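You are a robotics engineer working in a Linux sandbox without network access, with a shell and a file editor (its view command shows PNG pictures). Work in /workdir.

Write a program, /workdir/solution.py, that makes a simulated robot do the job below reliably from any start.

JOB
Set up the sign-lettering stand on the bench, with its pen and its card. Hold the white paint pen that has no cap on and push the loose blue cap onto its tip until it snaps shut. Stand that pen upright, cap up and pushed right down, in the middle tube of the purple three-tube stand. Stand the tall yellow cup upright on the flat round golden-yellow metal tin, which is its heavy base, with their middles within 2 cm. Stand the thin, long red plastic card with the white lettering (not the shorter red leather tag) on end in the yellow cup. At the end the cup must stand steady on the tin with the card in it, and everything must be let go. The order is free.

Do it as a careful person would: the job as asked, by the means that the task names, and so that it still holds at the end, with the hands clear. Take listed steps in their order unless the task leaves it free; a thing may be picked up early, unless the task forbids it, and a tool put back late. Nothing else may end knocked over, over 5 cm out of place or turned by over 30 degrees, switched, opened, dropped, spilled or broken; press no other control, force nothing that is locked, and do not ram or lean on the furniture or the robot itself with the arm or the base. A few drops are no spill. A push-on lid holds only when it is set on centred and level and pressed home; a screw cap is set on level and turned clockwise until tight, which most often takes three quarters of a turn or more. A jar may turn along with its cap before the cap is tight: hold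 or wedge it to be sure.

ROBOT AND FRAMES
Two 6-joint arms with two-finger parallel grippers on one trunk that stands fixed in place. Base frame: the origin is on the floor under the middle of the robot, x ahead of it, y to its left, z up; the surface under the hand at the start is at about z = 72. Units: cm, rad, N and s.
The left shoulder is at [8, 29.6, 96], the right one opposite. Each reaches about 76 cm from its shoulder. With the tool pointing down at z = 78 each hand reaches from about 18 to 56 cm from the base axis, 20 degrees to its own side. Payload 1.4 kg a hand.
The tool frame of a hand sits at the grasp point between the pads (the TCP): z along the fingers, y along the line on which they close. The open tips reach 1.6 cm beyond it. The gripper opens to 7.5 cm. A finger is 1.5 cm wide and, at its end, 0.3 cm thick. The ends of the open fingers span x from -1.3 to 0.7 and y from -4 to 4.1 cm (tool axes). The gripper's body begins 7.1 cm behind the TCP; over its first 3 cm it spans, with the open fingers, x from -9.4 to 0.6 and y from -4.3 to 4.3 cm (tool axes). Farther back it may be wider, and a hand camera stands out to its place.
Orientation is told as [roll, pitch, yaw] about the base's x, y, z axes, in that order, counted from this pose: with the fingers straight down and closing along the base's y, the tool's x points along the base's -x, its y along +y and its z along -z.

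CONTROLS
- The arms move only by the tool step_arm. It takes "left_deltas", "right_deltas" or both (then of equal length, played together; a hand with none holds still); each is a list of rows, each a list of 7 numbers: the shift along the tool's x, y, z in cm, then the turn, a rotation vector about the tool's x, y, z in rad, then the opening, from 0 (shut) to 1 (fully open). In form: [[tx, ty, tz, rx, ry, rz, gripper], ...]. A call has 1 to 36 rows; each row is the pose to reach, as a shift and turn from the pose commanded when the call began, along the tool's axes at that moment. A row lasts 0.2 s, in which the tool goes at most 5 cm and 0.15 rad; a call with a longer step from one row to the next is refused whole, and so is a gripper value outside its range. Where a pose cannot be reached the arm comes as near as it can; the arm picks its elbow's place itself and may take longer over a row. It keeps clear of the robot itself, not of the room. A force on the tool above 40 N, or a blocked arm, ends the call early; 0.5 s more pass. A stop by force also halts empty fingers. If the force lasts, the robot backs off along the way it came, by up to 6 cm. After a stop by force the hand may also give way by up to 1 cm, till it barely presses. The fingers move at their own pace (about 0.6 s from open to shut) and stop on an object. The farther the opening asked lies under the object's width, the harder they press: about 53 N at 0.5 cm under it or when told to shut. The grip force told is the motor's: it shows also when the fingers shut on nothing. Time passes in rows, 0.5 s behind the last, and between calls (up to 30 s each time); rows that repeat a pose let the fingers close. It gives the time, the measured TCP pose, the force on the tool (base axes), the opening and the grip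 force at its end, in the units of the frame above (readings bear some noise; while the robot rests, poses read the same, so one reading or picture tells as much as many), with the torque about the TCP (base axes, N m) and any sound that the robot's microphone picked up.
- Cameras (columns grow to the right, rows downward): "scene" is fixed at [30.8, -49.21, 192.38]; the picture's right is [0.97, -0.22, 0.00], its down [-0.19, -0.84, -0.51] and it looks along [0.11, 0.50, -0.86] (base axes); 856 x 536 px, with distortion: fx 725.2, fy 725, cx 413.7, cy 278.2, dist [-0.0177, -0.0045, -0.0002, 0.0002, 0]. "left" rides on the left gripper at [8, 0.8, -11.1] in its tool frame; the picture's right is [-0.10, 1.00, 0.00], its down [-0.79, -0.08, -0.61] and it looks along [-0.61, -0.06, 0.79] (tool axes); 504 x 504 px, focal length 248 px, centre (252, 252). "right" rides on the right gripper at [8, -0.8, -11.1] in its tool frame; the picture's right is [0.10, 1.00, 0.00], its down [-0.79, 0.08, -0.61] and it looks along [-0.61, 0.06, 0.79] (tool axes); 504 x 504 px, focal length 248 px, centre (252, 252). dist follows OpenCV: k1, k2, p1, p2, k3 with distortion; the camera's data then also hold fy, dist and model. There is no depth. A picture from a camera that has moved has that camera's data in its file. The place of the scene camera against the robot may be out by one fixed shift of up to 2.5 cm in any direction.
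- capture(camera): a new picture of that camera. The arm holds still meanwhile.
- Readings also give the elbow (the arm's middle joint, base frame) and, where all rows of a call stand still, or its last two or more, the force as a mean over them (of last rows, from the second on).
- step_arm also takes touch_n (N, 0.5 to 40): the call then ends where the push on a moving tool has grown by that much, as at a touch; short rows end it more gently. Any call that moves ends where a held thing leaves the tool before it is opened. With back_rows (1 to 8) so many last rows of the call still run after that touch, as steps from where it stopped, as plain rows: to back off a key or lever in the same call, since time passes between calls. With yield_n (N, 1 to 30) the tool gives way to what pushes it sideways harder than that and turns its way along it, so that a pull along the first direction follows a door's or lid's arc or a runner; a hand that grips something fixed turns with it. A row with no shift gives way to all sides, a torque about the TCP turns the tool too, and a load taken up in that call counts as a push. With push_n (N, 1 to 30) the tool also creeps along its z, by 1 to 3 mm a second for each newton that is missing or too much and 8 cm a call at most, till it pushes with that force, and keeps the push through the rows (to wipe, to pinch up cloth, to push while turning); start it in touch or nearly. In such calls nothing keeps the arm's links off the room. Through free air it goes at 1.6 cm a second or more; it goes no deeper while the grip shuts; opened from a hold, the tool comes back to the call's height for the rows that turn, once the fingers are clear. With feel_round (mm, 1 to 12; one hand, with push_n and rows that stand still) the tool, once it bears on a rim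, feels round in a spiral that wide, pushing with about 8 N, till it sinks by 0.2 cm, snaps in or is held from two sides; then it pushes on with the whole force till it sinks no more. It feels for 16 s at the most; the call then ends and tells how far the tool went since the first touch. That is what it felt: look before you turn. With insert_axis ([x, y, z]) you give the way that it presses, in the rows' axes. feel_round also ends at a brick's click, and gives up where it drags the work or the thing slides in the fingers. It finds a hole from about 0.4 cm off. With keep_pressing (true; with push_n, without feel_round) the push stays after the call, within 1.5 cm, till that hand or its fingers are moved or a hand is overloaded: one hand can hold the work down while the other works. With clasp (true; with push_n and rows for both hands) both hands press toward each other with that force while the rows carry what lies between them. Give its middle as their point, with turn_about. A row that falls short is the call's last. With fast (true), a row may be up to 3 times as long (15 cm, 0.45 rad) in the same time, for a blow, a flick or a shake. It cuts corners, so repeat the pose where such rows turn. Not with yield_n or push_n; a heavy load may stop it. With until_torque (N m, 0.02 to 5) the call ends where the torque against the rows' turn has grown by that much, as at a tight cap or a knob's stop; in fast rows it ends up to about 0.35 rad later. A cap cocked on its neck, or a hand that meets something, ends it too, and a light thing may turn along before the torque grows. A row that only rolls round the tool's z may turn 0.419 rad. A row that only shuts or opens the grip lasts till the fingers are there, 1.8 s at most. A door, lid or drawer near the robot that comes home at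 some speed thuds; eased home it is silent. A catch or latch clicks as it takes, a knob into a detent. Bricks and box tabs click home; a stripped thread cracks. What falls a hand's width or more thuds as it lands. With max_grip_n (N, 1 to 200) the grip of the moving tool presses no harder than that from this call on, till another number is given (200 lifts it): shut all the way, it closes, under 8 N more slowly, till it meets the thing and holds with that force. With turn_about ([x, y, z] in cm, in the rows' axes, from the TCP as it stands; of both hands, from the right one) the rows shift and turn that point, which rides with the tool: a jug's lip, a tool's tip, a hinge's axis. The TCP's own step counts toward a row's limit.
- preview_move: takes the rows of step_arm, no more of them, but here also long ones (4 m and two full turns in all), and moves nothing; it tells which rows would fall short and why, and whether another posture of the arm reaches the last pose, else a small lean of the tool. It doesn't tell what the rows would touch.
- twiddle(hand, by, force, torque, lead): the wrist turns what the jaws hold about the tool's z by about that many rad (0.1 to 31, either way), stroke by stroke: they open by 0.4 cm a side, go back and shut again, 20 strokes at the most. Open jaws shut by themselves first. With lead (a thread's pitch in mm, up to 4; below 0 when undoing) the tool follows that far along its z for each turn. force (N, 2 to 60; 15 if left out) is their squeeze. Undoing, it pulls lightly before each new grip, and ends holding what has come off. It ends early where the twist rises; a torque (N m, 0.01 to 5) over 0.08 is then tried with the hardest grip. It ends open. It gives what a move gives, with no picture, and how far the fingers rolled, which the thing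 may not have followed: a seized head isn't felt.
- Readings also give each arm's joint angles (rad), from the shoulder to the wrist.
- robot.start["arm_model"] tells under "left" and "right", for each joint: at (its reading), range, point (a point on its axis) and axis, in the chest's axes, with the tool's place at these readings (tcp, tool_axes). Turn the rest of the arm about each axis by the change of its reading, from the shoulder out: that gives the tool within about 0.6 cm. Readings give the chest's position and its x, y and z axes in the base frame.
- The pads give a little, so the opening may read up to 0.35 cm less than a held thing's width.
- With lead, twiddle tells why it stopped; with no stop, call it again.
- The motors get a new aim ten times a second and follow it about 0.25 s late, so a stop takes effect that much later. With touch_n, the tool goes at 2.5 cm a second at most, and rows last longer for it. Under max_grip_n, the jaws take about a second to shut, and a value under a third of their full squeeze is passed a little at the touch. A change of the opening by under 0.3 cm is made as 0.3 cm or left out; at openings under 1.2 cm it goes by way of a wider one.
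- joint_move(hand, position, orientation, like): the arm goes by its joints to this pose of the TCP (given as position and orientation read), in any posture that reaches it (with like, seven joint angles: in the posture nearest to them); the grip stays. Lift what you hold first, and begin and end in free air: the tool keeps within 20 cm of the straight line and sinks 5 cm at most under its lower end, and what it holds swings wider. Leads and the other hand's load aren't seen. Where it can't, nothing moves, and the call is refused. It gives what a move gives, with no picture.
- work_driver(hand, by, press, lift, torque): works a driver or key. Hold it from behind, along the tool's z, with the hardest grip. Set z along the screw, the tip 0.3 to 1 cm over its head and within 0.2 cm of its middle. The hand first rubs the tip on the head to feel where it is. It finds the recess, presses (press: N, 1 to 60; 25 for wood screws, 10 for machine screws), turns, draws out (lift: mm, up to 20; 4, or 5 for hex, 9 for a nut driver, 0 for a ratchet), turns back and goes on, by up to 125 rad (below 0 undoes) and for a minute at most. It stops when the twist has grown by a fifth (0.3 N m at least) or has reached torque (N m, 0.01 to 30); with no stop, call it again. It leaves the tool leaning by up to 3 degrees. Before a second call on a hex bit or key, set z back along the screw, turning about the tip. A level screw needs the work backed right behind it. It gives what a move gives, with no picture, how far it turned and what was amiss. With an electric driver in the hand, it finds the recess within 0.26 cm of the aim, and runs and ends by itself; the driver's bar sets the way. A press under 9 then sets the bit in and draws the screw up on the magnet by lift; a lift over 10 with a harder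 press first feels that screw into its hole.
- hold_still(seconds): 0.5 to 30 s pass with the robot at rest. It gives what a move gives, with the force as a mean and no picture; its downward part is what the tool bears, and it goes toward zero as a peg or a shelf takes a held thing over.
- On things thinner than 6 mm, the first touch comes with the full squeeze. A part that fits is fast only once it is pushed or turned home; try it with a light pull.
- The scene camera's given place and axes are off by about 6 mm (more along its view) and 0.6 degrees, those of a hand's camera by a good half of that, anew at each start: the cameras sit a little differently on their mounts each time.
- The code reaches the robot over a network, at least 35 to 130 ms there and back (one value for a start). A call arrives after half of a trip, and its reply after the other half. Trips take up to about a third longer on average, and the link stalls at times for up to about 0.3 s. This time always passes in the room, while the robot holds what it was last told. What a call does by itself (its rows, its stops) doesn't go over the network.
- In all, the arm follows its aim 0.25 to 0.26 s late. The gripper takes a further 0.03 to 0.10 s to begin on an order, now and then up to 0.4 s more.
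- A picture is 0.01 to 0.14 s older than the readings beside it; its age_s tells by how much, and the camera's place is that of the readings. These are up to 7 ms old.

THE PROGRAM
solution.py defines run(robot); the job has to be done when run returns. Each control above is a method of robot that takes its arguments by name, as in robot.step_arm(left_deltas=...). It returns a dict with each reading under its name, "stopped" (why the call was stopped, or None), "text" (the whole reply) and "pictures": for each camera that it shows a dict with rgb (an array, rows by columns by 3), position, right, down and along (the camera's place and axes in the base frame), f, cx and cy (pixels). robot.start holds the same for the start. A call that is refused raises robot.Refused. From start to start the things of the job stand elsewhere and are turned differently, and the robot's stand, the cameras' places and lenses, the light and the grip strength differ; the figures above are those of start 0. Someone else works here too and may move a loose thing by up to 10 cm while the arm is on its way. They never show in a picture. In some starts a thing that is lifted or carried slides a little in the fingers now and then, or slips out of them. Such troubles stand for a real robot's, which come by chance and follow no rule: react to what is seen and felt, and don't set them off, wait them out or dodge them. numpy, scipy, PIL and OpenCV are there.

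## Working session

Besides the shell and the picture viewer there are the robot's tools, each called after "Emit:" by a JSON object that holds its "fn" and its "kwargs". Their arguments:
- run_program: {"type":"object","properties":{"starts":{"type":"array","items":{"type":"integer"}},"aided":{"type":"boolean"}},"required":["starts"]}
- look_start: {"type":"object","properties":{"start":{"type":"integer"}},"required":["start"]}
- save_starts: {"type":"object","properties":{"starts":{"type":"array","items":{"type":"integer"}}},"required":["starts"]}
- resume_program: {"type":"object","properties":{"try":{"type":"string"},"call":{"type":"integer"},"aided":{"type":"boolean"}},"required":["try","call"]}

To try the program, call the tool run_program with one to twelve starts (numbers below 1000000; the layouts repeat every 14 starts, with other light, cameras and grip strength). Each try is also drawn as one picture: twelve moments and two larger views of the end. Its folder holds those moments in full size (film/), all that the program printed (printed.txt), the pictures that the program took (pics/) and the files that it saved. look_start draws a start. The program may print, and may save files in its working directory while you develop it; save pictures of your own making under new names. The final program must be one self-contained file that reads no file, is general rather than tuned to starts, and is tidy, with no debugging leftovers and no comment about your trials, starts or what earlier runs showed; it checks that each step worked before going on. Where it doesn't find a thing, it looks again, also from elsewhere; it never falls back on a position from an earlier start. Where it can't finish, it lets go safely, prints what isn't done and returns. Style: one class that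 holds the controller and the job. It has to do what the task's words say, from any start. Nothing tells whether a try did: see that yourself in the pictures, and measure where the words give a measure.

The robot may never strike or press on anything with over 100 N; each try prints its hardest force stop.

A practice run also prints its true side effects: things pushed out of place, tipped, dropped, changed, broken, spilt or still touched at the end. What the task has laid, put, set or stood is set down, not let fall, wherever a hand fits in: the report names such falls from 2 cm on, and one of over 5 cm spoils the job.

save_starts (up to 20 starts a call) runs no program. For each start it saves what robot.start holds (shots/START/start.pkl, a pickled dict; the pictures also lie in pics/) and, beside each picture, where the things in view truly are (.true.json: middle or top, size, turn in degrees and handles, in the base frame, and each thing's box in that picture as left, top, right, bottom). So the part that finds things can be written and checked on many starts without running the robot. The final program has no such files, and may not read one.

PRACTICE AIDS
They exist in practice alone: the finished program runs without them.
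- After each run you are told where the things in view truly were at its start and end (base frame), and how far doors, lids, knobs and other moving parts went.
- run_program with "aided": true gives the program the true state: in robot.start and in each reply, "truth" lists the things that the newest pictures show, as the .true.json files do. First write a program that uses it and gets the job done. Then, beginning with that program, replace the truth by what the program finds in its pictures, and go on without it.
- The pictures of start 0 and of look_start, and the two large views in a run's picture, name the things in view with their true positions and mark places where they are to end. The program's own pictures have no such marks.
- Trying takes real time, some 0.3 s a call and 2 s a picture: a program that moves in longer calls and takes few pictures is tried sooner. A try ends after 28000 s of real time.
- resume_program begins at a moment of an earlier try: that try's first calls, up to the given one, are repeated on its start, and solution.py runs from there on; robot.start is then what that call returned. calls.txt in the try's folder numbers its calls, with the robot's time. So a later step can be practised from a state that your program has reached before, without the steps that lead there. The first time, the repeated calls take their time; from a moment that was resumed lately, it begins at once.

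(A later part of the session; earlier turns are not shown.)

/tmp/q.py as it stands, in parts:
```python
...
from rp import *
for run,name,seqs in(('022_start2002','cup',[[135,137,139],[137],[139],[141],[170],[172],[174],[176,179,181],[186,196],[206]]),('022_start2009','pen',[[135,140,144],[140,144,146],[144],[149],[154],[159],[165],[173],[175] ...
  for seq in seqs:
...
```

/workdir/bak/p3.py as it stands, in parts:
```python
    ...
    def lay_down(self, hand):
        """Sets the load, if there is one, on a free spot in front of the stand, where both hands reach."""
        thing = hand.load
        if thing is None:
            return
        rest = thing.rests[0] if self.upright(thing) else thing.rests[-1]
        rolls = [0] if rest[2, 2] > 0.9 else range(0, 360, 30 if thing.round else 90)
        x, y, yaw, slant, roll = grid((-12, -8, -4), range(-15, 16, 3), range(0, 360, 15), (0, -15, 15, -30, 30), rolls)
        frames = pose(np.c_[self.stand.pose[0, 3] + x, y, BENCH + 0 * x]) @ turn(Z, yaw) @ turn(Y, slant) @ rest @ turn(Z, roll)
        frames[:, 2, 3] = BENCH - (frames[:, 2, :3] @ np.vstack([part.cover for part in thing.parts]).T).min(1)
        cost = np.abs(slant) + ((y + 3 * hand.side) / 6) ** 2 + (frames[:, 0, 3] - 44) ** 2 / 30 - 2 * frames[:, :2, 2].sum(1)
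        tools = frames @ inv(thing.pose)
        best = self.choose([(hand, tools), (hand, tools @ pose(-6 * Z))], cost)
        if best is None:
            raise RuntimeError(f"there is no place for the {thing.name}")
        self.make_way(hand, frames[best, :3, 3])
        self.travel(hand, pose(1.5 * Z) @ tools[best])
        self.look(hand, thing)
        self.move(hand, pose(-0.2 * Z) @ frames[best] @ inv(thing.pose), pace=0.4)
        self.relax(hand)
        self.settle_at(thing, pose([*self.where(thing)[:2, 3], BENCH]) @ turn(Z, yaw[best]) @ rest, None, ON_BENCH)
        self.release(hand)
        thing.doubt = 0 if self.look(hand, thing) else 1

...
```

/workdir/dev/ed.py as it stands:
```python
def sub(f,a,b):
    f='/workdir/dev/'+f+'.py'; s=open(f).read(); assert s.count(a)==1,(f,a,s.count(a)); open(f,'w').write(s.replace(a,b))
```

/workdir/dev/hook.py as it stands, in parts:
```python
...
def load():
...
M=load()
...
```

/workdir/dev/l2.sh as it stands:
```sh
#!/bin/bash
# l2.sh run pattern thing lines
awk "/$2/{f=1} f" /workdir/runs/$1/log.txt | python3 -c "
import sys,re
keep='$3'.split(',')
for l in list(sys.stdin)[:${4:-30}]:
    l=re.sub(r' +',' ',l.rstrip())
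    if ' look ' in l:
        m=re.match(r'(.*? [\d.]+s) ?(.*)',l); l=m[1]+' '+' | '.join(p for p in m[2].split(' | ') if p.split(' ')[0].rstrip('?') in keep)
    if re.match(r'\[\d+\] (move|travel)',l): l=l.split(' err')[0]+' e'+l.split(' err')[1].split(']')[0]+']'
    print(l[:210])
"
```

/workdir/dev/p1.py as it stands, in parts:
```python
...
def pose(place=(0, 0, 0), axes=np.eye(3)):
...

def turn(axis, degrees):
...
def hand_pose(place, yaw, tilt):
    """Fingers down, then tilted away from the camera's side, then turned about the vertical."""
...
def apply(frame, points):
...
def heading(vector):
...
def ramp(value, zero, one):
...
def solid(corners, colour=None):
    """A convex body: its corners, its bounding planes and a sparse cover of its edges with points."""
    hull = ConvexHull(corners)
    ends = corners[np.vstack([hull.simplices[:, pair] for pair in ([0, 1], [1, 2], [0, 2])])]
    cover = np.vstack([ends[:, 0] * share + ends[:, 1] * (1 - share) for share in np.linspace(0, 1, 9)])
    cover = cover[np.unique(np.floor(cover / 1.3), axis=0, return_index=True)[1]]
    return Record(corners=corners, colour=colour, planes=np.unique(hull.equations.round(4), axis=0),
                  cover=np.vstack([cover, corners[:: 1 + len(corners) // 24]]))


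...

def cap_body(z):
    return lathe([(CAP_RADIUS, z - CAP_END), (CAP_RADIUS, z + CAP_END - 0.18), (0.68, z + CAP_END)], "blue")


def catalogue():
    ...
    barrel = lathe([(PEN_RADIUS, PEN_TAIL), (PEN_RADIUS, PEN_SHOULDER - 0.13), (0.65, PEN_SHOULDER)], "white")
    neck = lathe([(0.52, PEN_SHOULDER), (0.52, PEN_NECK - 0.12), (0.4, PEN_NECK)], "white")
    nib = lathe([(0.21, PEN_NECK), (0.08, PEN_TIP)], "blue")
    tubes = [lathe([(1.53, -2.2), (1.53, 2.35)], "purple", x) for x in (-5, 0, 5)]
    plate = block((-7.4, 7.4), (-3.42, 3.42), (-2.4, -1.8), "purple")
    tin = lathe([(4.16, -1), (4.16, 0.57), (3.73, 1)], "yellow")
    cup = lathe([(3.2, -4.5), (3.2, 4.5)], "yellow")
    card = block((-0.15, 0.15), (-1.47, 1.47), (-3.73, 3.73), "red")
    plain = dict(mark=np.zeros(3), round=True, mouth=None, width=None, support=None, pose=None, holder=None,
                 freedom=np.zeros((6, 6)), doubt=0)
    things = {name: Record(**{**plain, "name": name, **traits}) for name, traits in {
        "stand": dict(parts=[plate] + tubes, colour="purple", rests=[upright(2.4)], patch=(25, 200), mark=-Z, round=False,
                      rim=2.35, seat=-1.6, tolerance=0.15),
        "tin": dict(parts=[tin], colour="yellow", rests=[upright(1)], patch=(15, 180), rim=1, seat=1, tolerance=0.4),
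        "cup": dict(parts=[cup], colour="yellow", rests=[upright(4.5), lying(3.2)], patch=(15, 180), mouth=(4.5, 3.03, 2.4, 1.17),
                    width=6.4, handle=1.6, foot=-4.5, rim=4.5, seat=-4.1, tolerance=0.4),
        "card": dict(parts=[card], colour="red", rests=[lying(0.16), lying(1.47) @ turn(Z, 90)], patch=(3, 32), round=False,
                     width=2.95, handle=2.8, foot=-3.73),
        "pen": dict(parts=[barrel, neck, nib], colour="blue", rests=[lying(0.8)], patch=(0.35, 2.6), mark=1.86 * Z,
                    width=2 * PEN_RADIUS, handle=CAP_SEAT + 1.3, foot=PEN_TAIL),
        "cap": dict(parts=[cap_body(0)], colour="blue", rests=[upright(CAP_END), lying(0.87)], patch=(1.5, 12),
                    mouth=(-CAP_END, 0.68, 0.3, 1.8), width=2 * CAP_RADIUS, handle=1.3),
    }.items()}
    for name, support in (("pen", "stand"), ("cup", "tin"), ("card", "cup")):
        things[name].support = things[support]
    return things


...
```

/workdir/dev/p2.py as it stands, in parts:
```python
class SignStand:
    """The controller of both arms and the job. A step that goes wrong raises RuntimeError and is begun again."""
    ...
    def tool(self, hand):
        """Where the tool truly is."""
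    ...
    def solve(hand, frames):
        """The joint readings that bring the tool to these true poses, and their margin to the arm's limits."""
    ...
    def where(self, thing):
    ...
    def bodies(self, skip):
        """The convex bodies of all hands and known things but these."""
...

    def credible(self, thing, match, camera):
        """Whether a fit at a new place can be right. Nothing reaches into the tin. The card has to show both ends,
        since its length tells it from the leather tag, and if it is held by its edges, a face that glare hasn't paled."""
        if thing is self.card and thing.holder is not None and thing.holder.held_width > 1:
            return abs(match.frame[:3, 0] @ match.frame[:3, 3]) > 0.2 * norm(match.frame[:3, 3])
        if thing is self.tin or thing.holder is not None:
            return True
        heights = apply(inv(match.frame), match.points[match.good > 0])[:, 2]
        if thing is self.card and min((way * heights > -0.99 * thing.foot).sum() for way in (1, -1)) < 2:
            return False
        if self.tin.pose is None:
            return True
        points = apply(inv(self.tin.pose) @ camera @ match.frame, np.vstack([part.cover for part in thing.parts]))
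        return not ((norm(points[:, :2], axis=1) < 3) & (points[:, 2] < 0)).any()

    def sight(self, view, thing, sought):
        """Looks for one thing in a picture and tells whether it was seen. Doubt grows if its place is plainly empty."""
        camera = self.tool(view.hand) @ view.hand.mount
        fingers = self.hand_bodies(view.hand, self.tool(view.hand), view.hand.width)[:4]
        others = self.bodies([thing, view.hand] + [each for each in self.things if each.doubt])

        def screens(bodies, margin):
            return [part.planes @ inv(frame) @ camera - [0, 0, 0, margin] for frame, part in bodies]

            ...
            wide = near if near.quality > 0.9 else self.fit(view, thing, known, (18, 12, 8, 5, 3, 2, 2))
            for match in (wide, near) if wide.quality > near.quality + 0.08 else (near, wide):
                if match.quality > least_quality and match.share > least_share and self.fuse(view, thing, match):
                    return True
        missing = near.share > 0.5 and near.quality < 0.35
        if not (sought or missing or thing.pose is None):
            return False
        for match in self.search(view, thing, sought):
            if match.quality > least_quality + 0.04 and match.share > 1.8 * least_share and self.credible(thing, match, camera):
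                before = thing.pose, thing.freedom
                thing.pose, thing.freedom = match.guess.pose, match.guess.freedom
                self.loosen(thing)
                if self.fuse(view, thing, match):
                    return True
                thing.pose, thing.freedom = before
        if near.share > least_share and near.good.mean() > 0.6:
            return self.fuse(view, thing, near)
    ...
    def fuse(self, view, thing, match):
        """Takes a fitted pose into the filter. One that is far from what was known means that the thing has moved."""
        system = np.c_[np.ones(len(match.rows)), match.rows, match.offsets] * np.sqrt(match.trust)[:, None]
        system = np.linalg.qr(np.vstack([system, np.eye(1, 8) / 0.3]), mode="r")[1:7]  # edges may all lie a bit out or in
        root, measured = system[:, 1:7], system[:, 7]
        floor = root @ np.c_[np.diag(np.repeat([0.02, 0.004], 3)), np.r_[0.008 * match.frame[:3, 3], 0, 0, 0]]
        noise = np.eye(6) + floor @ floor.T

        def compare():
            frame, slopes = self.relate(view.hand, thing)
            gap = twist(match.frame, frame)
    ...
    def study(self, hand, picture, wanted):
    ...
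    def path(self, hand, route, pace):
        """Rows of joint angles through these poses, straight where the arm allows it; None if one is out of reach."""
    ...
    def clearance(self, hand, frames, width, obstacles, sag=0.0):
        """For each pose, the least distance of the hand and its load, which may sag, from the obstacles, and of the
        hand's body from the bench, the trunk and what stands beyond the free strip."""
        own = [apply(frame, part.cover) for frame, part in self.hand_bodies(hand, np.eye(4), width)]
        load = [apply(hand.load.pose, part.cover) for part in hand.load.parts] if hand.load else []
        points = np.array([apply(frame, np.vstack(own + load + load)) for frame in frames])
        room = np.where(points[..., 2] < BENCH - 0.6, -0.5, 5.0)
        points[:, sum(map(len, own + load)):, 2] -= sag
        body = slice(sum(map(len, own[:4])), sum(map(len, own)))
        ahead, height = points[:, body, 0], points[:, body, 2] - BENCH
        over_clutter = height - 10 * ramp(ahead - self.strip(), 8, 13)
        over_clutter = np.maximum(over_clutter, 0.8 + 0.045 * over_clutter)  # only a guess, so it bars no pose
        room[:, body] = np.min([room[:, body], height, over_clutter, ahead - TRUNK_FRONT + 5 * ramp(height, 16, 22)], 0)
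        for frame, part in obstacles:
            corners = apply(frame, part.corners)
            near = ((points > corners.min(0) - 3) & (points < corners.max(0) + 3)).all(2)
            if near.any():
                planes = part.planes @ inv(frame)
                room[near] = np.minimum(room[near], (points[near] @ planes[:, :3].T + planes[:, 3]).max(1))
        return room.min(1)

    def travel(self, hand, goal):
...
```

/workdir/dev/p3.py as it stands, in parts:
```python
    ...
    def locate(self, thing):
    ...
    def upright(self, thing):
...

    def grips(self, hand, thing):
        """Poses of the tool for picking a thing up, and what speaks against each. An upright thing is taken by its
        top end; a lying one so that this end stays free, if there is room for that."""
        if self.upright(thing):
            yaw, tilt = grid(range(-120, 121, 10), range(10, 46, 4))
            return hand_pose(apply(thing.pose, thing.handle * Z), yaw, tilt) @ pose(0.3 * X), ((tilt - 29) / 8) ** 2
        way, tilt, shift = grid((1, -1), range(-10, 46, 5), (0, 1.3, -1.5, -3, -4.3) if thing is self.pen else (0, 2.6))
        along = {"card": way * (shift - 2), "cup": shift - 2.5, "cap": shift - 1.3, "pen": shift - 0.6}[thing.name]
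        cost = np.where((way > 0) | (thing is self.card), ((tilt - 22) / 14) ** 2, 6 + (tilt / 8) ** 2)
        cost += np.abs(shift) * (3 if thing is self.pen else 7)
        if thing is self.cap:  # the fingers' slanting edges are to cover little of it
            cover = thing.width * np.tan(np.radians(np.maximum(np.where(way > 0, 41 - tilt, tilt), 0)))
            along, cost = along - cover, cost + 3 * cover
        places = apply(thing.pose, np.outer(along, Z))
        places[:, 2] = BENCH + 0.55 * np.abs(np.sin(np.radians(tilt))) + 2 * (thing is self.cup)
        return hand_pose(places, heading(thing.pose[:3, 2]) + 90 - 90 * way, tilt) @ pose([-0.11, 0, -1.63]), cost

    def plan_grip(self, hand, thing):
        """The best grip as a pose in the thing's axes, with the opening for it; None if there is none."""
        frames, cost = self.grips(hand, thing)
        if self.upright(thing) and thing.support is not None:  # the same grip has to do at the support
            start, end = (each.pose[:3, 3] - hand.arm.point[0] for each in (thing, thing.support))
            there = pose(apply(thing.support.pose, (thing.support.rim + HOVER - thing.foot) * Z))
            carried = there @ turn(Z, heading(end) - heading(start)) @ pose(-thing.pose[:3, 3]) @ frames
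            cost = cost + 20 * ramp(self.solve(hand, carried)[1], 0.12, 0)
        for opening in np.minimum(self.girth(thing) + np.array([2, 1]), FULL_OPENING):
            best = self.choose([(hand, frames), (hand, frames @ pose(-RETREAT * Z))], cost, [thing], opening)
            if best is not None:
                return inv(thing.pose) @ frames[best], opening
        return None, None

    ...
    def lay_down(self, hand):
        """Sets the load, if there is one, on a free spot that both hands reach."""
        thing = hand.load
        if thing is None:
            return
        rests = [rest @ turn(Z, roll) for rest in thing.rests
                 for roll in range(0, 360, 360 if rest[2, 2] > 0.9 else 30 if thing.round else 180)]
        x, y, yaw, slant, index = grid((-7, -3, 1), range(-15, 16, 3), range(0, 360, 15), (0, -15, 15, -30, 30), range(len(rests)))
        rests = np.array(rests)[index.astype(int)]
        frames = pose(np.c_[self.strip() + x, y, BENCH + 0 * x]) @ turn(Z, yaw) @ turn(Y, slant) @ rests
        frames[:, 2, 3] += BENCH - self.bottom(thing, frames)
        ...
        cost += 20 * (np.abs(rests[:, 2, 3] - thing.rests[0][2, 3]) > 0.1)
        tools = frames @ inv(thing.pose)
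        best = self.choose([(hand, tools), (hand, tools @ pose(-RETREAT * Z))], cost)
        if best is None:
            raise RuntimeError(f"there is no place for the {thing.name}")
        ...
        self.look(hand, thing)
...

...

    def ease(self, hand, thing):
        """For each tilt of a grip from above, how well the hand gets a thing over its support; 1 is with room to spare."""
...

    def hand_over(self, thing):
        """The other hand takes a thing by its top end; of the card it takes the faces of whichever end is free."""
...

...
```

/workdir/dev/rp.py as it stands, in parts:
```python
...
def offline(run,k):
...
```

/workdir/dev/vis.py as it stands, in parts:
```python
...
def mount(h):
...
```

View /workdir/view/a.png

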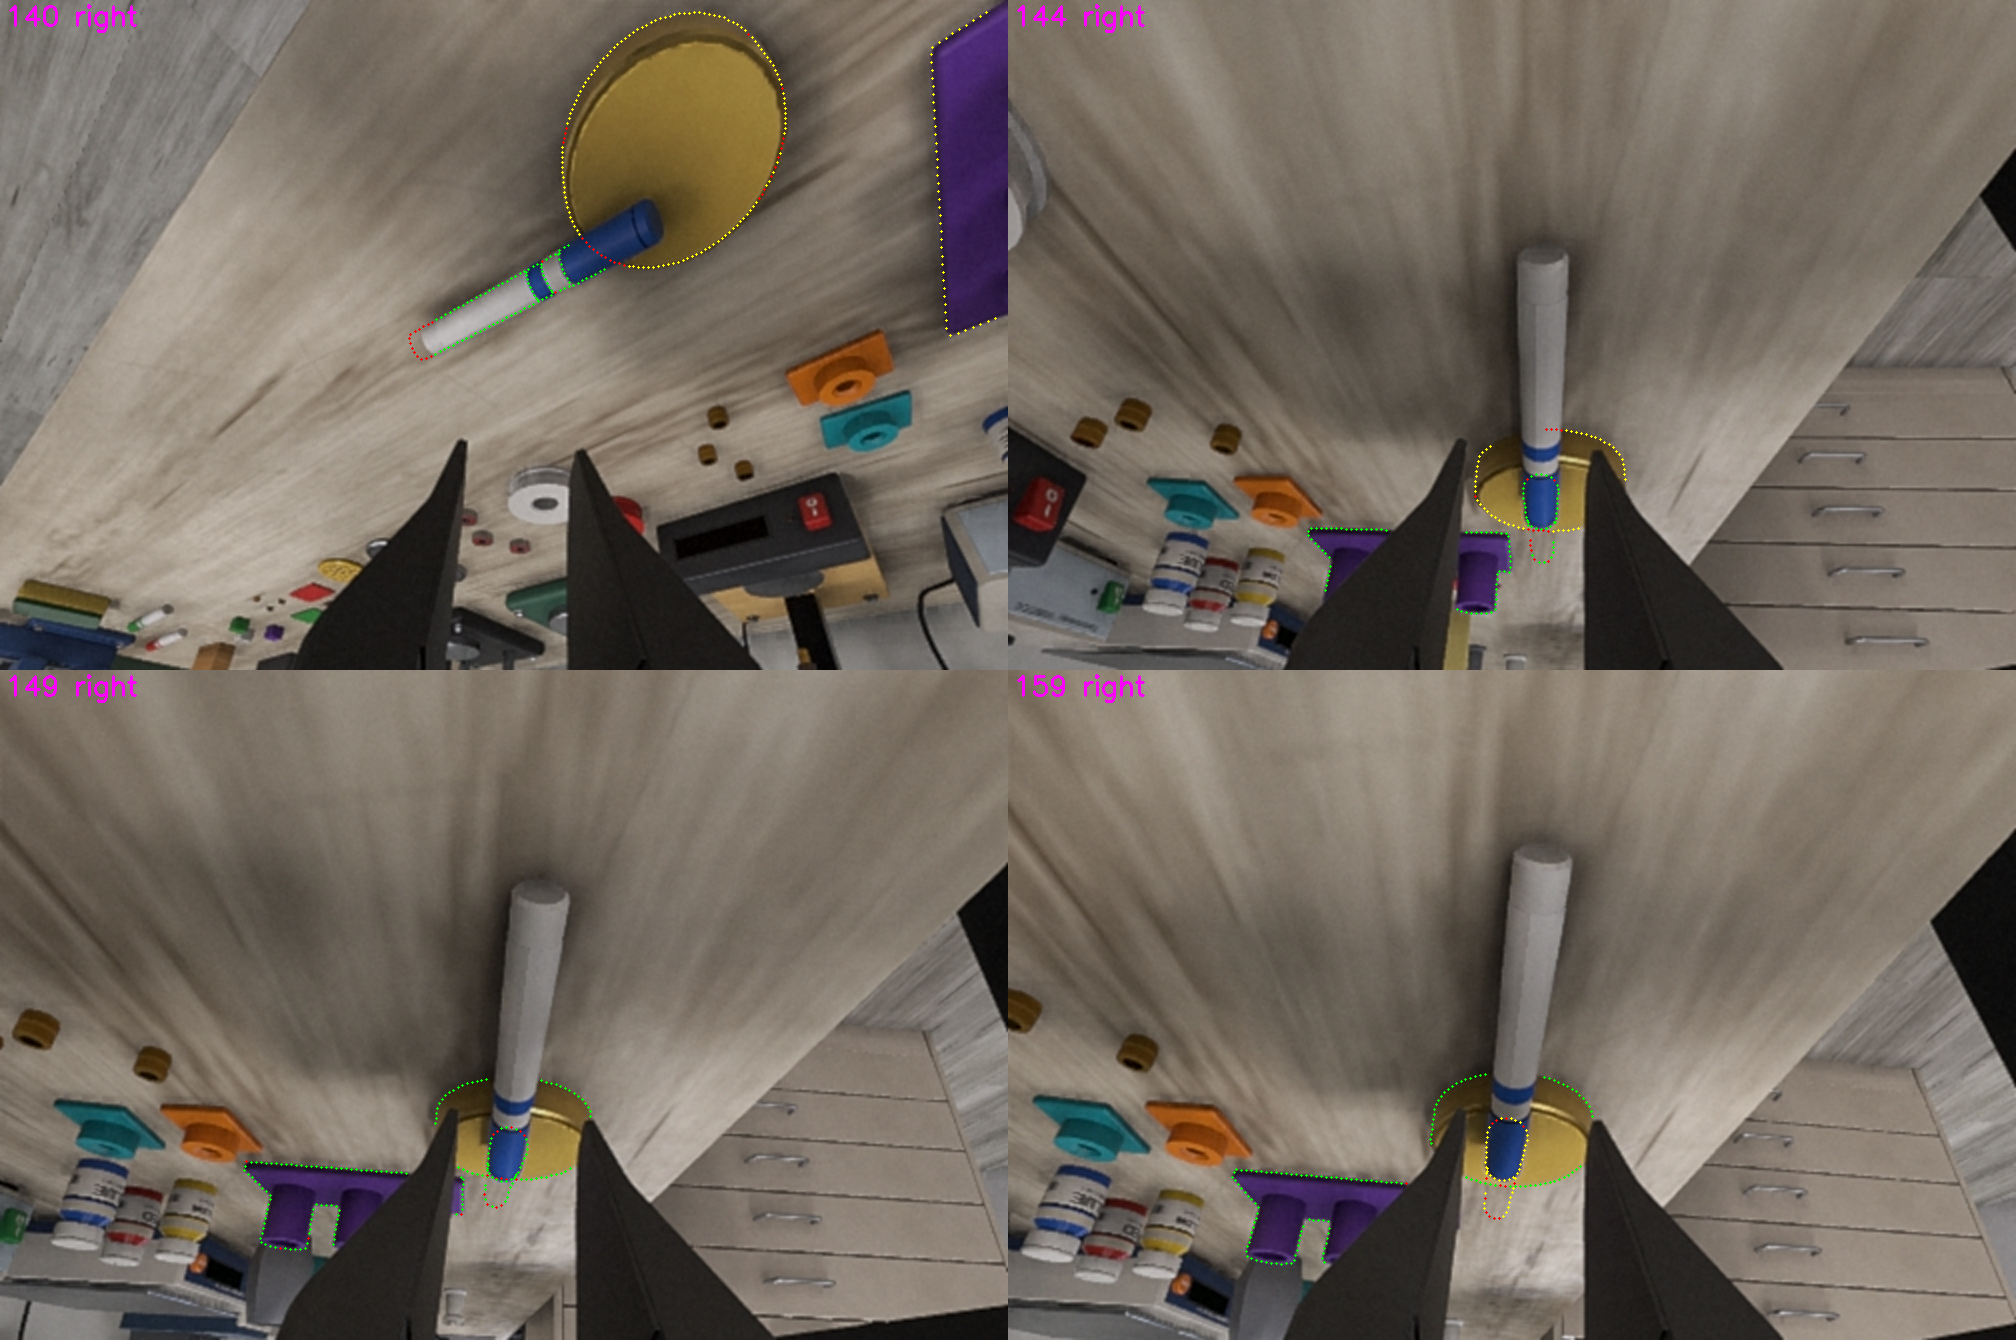

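```bash
cd /workdir; export OMP_NUM_THREADS=1 OPENBLAS_NUM_THREADS=1; cat > /tmp/q2.py <<'E'
import sys;sys.path.insert(0,'/workdir/dev')
from rp import *
d,S=offline('022_start2009',int(sys.argv[1]))
orig=M.SignStand.fit; T=np.array(S['truth']['paint pen']['centre']); print(T)
def fit(s,view,thing,guess,reaches):
    m=orig(s,view,thing,guess,reaches)
    if thing.name=='pen' and guess.freedom[3,3]>0.1 and m.quality:
        W=s.tool(view.hand)@view.hand.mount@m.frame
        if len(reaches)>2 or M.norm(guess.pose[:3,3]-T)<2.5: print(len(reaches),'q%.2f s%.2f'%(m.quality,m.share),guess.pose[:3,3]-T,guess.pose[:3,2],'->',W[:3,3]-T,W[:3,2])
    return m
M.SignStand.fit=fit
d.study(d.right,S['picture'],[d.pen])
E
python3 /tmp/q2.py 144 | cut -c1-160
```

```text
[49.3 -9.9 74. ]
2 q0.46 s0.86 [-0.92  2.17 -0.16] [0.17 0.97 0.17] -> [-0.41  2.28  0.09] [ 0.04  1.   -0.02]
2 q0.72 s0.95 [-0.13  2.1  -0.16] [0.   0.98 0.17] -> [-0.14  1.18  0.64] [-0.    1.    0.01]
2 q0.41 s0.74 [ 0.66  2.17 -0.16] [-0.17  0.97  0.17] -> [ 0.38  3.04 -0.27] [-0.09  1.   -0.  ]
7 q0.78 s0.68 [-0.13 11.16 -0.16] [-0.   -0.98  0.17] -> [-0.2  12.33 -0.22] [ 0.01 -0.99  0.15]
7 q0.38 s0.94 [-0.11  4.8   0.03] [ 0.    0.98 -0.17] -> [-0.14  5.04  0.69] [-0.    1.    0.02]
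7 q0.55 s0.80 [ 1.42 10.89 -0.16] [-0.34 -0.93  0.17] -> [-0.1  12.1  -0.15] [-0.01 -0.99  0.16]
7 q0.81 s0.73 [ 0.66 11.1  -0.16] [-0.17 -0.97  0.17] -> [-0.2  12.28 -0.2 ] [ 0.01 -0.99  0.15]
7 q0.69 s0.95 [-0.13  2.1  -0.16] [0.   0.98 0.17] -> [-0.13  1.7   0.46] [-0.  1.  0.]
[144] look r ['pen'] True 0.8s stand q1.00 s0.5 m1 | tin? q0.79 s0.7 m-1 | pen q0.81 s0.7 m0[-0.2 12.44 -0.28]
```

```bash
cd /workdir; export OMP_NUM_THREADS=1 OPENBLAS_NUM_THREADS=1; python3 - <<'E'
import sys; sys.path.insert(0,'/workdir/dev')
from ed import sub
s=open('/workdir/dev/p2.py').read()
a=s.index('    def credible('); b=s.index('    def sight(')
s=s[:a]+'''    def credible(self, thing, match):
        """Whether a fit at a new place shows enough. A loose thing has to show its landmarks. The card, when it is
        held by its edges, has to show a face, since glare may leave only an end of it red."""
        if thing.holder is None:
            heights = apply(inv(match.frame), match.points[match.good > 0])[:, 2]
            return all((np.abs(heights - height) < 0.04).sum() > 1 for height in thing.landmarks)
        edge_on = abs(match.frame[:3, 0] @ match.frame[:3, 3]) < 0.2 * norm(match.frame[:3, 3])
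        return not (thing is self.card and thing.holder.held_width > 1 and edge_on)

    def inside_tin(self, thing, frame):
        if thing is self.tin or self.tin.pose is None or self.tin.doubt:
            return False
        points = apply(inv(self.tin.pose) @ frame, np.vstack([part.cover for part in thing.parts]))
        return ((norm(points[:, :2], axis=1) < 3) & (points[:, 2] < 0)).any()

'''+s[b:]
open('/workdir/dev/p2.py','w').write(s)
sub('p2','self.credible(thing, match, camera)','self.credible(thing, match)')
sub('p2','''        system = np.c_[np.ones(len(match.rows))''','''        if self.inside_tin(thing, self.tool(view.hand) @ view.hand.mount @ match.frame):
            return False
        system = np.c_[np.ones(len(match.rows))''')
sub('p1','mouth=None, width=None,','mouth=None, landmarks=(), width=None,')
sub('p1','width=2.95, handle=2.8, foot=-3.73)','landmarks=(-3.73, 3.73), width=2.95, handle=2.8, foot=-3.73)')
sub('p1','width=2 * PEN_RADIUS, handle=CAP_SEAT','landmarks=PEN_BAND, width=2 * PEN_RADIUS, handle=CAP_SEAT')
E
sed -i "s/\[\[135,137,139\].*\[206\]\]),/[[135,137,139]]),/; s/\[135,140,144\],\[140,144,146\]/[135,140,144],[140,144,146,149],[151,154],[156,159],[177]/" /tmp/q.py; python3 /tmp/q.py
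```

```text
cup 135 True q0.93 s1.0 fr0.15 e[ 0.2  0.2 -0.3] az6 | 137 True q1.00 s0.9 fr0.15 e[0.  0.2 0.1] az6 | 139 True q0.89 s0.9 fr0.15 e[ 0.1  0.2 -0.1] az6
pen 135 True q0.90 s0.9 fr0.15 e[0.  0.8 0.3] az79 | 140 True q0.96 s0.9 fr0.15 e[-0.3  0.5  0.2] az78 | 144 True q0.90 s1.0 fr0.15 e[-0.2  0.4 -0.1] az79
pen 140 True q1.00 s0.9 fr0.15 e[-0.1  0.7  0.1] az78 | 144 True q0.87 s1.0 fr0.15 e[-0.2  0.5 -0.1] az79 | 146 True q0.91 s1.0 fr0.15 e[-0.2  0.4 -0. ] az79 | 149 True q0.87 s1.0 fr0.15 e[-0.2  0.4  0. ] az79
pen 151 False q0.78 s0.7 fr0.00 e[-0.1  2.1 -1.2] az90 | 154 False q0.76 s0.5 fr0.00 e[-0.1  2.  -1.2] az90
pen 156 False q0.82 s0.6 fr0.00 e[-0.2  2.2 -1.2] az90 | 159 False q0.77 s0.8 fr0.00 e[-0.2  2.2 -1.2] az90
pen 177 True q1.06 s1.0 fr0.15 e[-0.2  0.4 -0.1] az78
pen 144 False q0.81 s0.8 fr0.00 e[ 0.6 -0.1 -1.2] az90
pen 149 False q0.77 s0.8 fr0.00 e[-0.1  2.  -1.2] az90
pen 154 False q0.73 s0.3 fr0.00 e[-0.2  2.2 -1.2] az90
pen 159 False q0.76 s0.8 fr0.00 e[-0.3  2.4 -1.2] az90
pen 165 False q0.68 s0.8 fr0.00 e[-0.2  1.9 -1.2] az90
pen 173 False q0.68 s0.6 fr0.00 e[-0.3  2.  -1.1] az90
pen 175 False q0.69 s0.7 fr0.00 e[-0.3  2.  -1.1] az90
```

```bash
cd /workdir; export OMP_NUM_THREADS=1 OPENBLAS_NUM_THREADS=1; python3 - <<'E'
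import sys; sys.path.insert(0,'/workdir/dev')
from ed import sub
sub('p1','''def cap_body(z):''','''def distances(points, bodies):
    """How far each point lies outside of these convex bodies, each given with its pose; 5 cm if none is near."""
    room = np.full(points.shape[:-1], 5.0)
    for frame, part in bodies:
        corners = apply(frame, part.corners)
        near = ((points > corners.min(0) - 3) & (points < corners.max(0) + 3)).all(-1)
        if near.any():
            planes = part.planes @ inv(frame)
            room[near] = np.minimum(room[near], (points[near] @ planes[:, :3].T + planes[:, 3]).max(1))
    return room


def cover(thing):
    return np.vstack([part.cover for part in thing.parts])


def cap_body(z):''')
sub('p2','''        for frame, part in obstacles:
            corners = apply(frame, part.corners)
            near = ((points > corners.min(0) - 3) & (points < corners.max(0) + 3)).all(2)
            if near.any():
                planes = part.planes @ inv(frame)
                room[near] = np.minimum(room[near], (points[near] @ planes[:, :3].T + planes[:, 3]).max(1))
        return room.min(1)
''','''        return np.minimum(room, distances(points, obstacles)).min(1)
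''')
sub('p2','@ np.vstack([part.cover for part in thing.parts]).T)','@ cover(thing).T)')
sub('p2','apply(inv(self.tin.pose) @ frame, np.vstack([part.cover for part in thing.parts]))','apply(inv(self.tin.pose) @ frame, cover(thing))')
sub('p2','load = [apply(hand.load.pose, part.cover) for part in hand.load.parts] if hand.load else []','load = [apply(hand.load.pose, cover(hand.load))] if hand.load else []')
sub('p1','''    cover = np.vstack([ends[:, 0] * share + ends[:, 1] * (1 - share) for share in np.linspace(0, 1, 9)])
    cover = cover[np.unique(np.floor(cover / 1.3), axis=0, return_index=True)[1]]
''','''    points = np.vstack([ends[:, 0] * share + ends[:, 1] * (1 - share) for share in np.linspace(0, 1, 9)])
    points = points[np.unique(np.floor(points / 1.3), axis=0, return_index=True)[1]]
''')
sub('p1','cover=np.vstack([cover, corners','cover=np.vstack([points, corners')
sub('p3','''            cover = thing.width * np.tan(np.radians(np.maximum(np.where(way > 0, 41 - tilt, tilt), 0)))
            along, cost = along - cover, cost + 3 * cover
''','''            covered = thing.width * np.tan(np.radians(np.maximum(np.where(way > 0, 41 - tilt, tilt), 0)))
            along, cost = along - covered, cost + 3 * covered
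''')
sub('p3','''            return hand_pose(apply(thing.pose, thing.handle * Z), yaw, tilt) @ pose(0.3 * X), ((tilt - 29) / 8) ** 2
''','''            cost, carried = ((tilt - 29) / 8) ** 2, self.pen if thing is self.cap and hand is self.left else thing
            if carried.support is not None:  # the same grip has to do at the support
                cost += 20 * ramp(self.ease(hand, carried, tilt), 1, 0) ** 2
            return hand_pose(apply(thing.pose, thing.handle * Z), yaw, tilt) @ pose(0.3 * X), cost
''')
sub('p3','''        if self.upright(thing) and thing.support is not None:  # the same grip has to do at the support
            start, end = (each.pose[:3, 3] - hand.arm.point[0] for each in (thing, thing.support))
            there = pose(apply(thing.support.pose, (thing.support.rim + HOVER - thing.foot) * Z))
            carried = there @ turn(Z, heading(end) - heading(start)) @ pose(-thing.pose[:3, 3]) @ frames
            cost = cost + 20 * ramp(self.solve(hand, carried)[1], 0.12, 0)
''','')
s=open('/workdir/dev/p3.py').read()
a=s.index('    def ease('); b=s.index('    def hand_over(')
s=s[:a]+s[b:]
s=s.replace('''    def grips(self, hand, thing):''','''    def ease(self, hand, thing, tilts=TILTS):
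        """For each tilt of a grip from above, how well the hand gets a thing over its support: 1 is with room to spare."""
        self.locate(thing.support)
        place = apply(thing.support.pose, (thing.support.rim + HOVER - thing.foot + thing.handle) * Z)
        return np.minimum(self.solve(hand, hand_pose(place, heading(place - hand.arm.point[0]), tilts))[1] / 0.4, 1)

    def grips(self, hand, thing):''')
open('/workdir/dev/p3.py','w').write(s)
sub('p3','''        tools = frames @ inv(thing.pose)
''','''        length = np.linspace(cover(thing)[:, 2].min(), cover(thing)[:, 2].max(), 6)
        bed = (frames[:, None, :3, 3] + length[:, None] * frames[:, None, :3, 2]) * [1, 1, 0] + (BENCH + 0.3) * Z
        cost += 40 * ramp(distances(bed, self.bodies([thing, *self.hands])).min(1), 2.5, 1)
        tools = frames @ inv(thing.pose)
''')
E
python3 dev/dry.py 'range(14)' | cut -c1-200;  python3 dev/dry.py '[6,7,3]' stand,tin 'range(6)' > /tmp/d1.txt; grep -c " ok " /tmp/d1.txt; wc -l < /tmp/d1.txt; grep "FAIL\|UNDONE\|{" /tmp/d1.txt | cut -c1-260
```

```text
0/0  ok t284 cpu4 p1 l1 []  
1/0  ok t267 cpu3 p1 l1 []  
2/0  ok t278 cpu3 p1 l1 []  
3/0  ok t283 cpu3 p1 l1 []  
4/0  ok t280 cpu4 p1 l1 []  
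5/0  ok t279 cpu3 p1 l1 []  
6/0  ok t277 cpu4 p1 l1 []  
7/0  ok t276 cpu3 p1 l1 []  
8/0  ok t277 cpu3 p1 l1 []  
9/0  ok t286 cpu4 p1 l1 []  
10/0  ok t281 cpu4 p1 l1 []  
11/0  ok t281 cpu3 p1 l1 []  
12/0  ok t280 cpu4 p1 l1 []  
13/0  ok t277 cpu3 p1 l1 []  
36
36
```

```bash
cd /workdir; dev/l2.sh 022_start2010 "take left card" card 40 | grep -v "lay_down\|grip " | cut -c1-120; grep -c "look" runs/022_start2006/log.txt; grep -n "hook_on\|find\|FAIL\|take.*False\|FLIP" runs/022_start2006/log.txt | cut -c1-120
```

```text
[144] take left card True
[144] fetch left card
[146] travel right [ 33. -31.9 96. ] e [ 0.06 -0. 0.05]
[148] travel left [42.8 -5.9 82.2] e [-0.07 0.19 -0.09]
[149] look l ['card'] True 0.1s card q0.67 s0.8 m21[-0.53 0.4 0.37]
[150] travel right [ 50.5 -12.9 88.4] e [-0.2 -0.1 0.07]
[150] meet left . 0.3
[151] look r ['card'] False 0.4s card? q0.64 s0.9 m348
[152] move right [ 50.6 -16. 90.4] e [-0.09 0.06 0.12]
[152] FAIL hand_over card the card couldn't be handed over
[152] FAIL stand_card the card couldn't be handed over
[155] travel right [ 33. -31.8 96. ] e [ 0.01 -0.12 0.05]
[156] travel left [42.8 -5.8 82.2] e [-0.14 -0.01 0.11]
[157] look l ['card'] True 0.1s card q0.73 s0.8 m313[-0.32 0.37 0.18]
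[157] FAIL travel right [ 51.1 -13.5 87.8] the right hand has no clear way
[157] FAIL meet left . 0.3 the right hand has no clear way
[157] FAIL hand_over card the right hand has no clear way
[157] FAIL stand_card the right hand has no clear way
[160] travel left [40.5 -4.2 82.1] e [-0.04 0.1 0.04]
[161] look l ['card'] True 0.1s card q1.00 s0.9 m80[-0.25 0.31 -0.08]
[162] travel right [ 43.5 -14.7 88.1] e [-0.04 -0.1 -0.15]
[162] meet left . 0.3
[163] look r ['card'] True 0.1s card q0.92 s0.8 m6[-0.18 0.2 0. ]
[164] move right [ 40.9 -12.1 85.8] e [ 0.02 -0. 0.02]
[165] look r ['card'] True 0.1s card q1.00 s0.9 m3[-0.16 0.2 0.04]
[167] move right [ 41.5 -10.9 85.1] e [ 0.02 -0.01 -0.01]
[168] look r ['card'] True 0.1s card q0.75 s0.8 m2[-0.25 0.2 0.06]
[174] move right [42.2 -9.4 84.1] e [ 0.08 -0.07 0.02]
[177] move left [39.1 2.3 84.8] e [ 0.02 0. -0.04]
[177] release left
[178] look r ['card'] True 0.1s card q0.92 s0.6 m15[-0.32 -0.29 0.41]
[178] hand_over card
64
12:[8] take left cap False
89:[115] hook_on 0 False [ 0.35 -0.36  4.89] [-0.6   0.83]
103:[140] hook_on 180 True [-0.   -0.13  3.34] [ 1.28 -1.38]
```

```bash
cd /workdir; export OMP_NUM_THREADS=1 OPENBLAS_NUM_THREADS=1; python3 dev/rp.py 022_start2010 144,149,151,157 | grep -o "^.\{22\}\|card[?]* q[^|]*" | paste - -; dev/l2.sh 022_start2006 "meet right" pen,cap 24 | cut -c1-150; dev/l2.sh 022_start2010 "^.13[0-9]. travel left" card 16 | cut -c1-150
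```

```text
[144] look l ['card'] 	card q0.97 s0.8 m0[-0.22 0.27 0.02]
[149] look l ['card'] 	card q0.67 s0.8 m21[-0.53 0.4  0.37]
[151] look r ['card'] 	card? q0.61 s0.9 m350 
[157] look l ['card'] 	card q0.73 s0.8 m313[-0.32 0.37 0.18]
[73] meet right . 1.63
[74] look l ['pen', 'cap'] True 0.1s pen q0.61 s0.8 m4[-0.03 -0.43 -0.01] | cap q1.00 s0.4 m1[-0.02 -0.32 0.07]
[75] look r ['pen', 'cap'] True 0.1s pen q0.81 s0.8 m0[ 0.03 -0.42 -0.03] | cap q1.00 s0.7 m0[ 0.01 -0.38 0.01]
[76] move left [46.1 5.3 88.2] e [-0.02 0.07 0.07]
[77] look l ['pen', 'cap'] True 0.1s pen q0.70 s0.8 m4[-0.01 -0.4 -0.01] | cap q1.00 s0.4 m0[ 0.04 -0.47 -0.02]
[78] look r ['pen', 'cap'] True 0.1s pen q0.78 s0.8 m1[ 0.04 -0.39 -0.04] | cap q0.96 s0.6 m2[ 0.04 -0.46 -0.02]
[80] move left [45.3 4. 87.7] e [0.07 0.06 0. ]
[81] look l ['pen', 'cap'] True 0.1s pen q0.81 s0.7 m3[-0.03 -0.39 -0.01] | cap q0.95 s0.4 m0[-0.01 -0.41 -0.06]
[82] look r ['pen', 'cap'] True 0.1s pen q0.79 s0.8 m1[ 0.04 -0.37 -0.04] | cap q1.00 s0.3 m3[-0. -0.42 -0.06]
[89] move left [44.8 3.1 87.4] e [-0.04 0.08 -0.1 ]
[90] look l ['pen', 'cap'] True 0.1s pen q0.83 s0.6 m3[-0.03 -0.45 -0.02] | cap q1.00 s0.4 m3[ 0.02 -0.43 -0.01]
[97] move left [44.7 3.2 87.4] e [ 0.09 -0.08 0.04]
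[98] look l ['pen', 'cap'] True 0.2s pen q0.83 s0.6 m2[ 0.05 -0.4 -0.02] | cap q1.00 s0.4 m2[ 0.03 -0.51 -0.05]
[105] move left [44.6 3.2 87.4] e [-0.06 -0.03 -0.16]
[106] look l ['pen', 'cap'] True 0.1s pen q0.83 s0.6 m1[ 0.06 -0.35 0.01] | cap q1.00 s0.4 m2[-0.03 -0.45 -0.07]
[111] move left [44.6 3.3 87.4] e [-0. 0.01 -0.07]
[112] look l ['pen', 'cap'] True 0.1s pen q0.83 s0.6 m1[ 0.07 -0.42 0.02] | cap q1.00 s0.4 m1[ 0.01 -0.51 -0.02]
[115] look l ['pen', 'cap'] True 0.3s pen q0.76 s0.6 m2[-0.05 -0.35 0.12] | cap q1.00 s0.3 m0[ 0.02 -0.53 -0.09]
[115] hook_on 0 False [ 0.35 -0.36 4.89] [-0.6 0.83]
[117] move left [45.7 6.6 87.6] e [ 0.05 -0.11 -0.02]
[118] move right [40.3 -5.1 83.7] e [ 0.06 -0.11 -0.31]
[119] move left [45.3 6.2 86.7] e [ 0.08 0.11 -0.33]
[120] look l ['pen', 'cap'] True 0.1s pen q0.63 s0.9 m2[ 0.02 -0.49 -0.06] | cap q1.00 s0.4 m0[ 0.04 -0.49 0.01]
[121] look r ['pen', 'cap'] True 0.1s pen q0.80 s0.8 m1[ 0.05 -0.41 -0.07] | cap q1.00 s0.4 m2[ 0.03 -0.5 -0.03]
[135] travel left [35.9 11.3 80.3] e [-0.05 0.11 0.12]
[136] look l ['card'] True 0.1s card q1.00 s1.0 m2[-0.18 0.21 -0.04]
[137] move left [36.9 11. 77.5] e [-0.05 -0.01 -0.08]
[138] look l ['card'] True 0.1s card q1.00 s1.0 m1[-0.18 0.21 -0.04]
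[139] move left [38. 10.8 74.4] e [-0.11 0.05 -0.01]
[140] look l ['card'] True 0.1s card q1.00 s1.0 m1[-0.18 0.21 -0.04]
[141] move left [38.2 10.7 73.6] e [-0.17 0.05 0.24]
[142] grip left 0 25 w 2.89 f 25.4
[143] move left [38.5 10.6 75.3] e [-0. 0.04 -0.18]
[144] look l ['card'] True 0.1s card q0.97 s0.8 m0[-0.22 0.27 0.02]
[144] take left card True
[144] fetch left card
[144] lay_down right
[145] grip right 2.3 w 2.24 f 0.1
[146] travel right [ 33. -31.9 96. ] e [ 0.06 -0. 0.05]
[148] travel left [42.8 -5.9 82.2] e [-0.07 0.19 -0.09]
```

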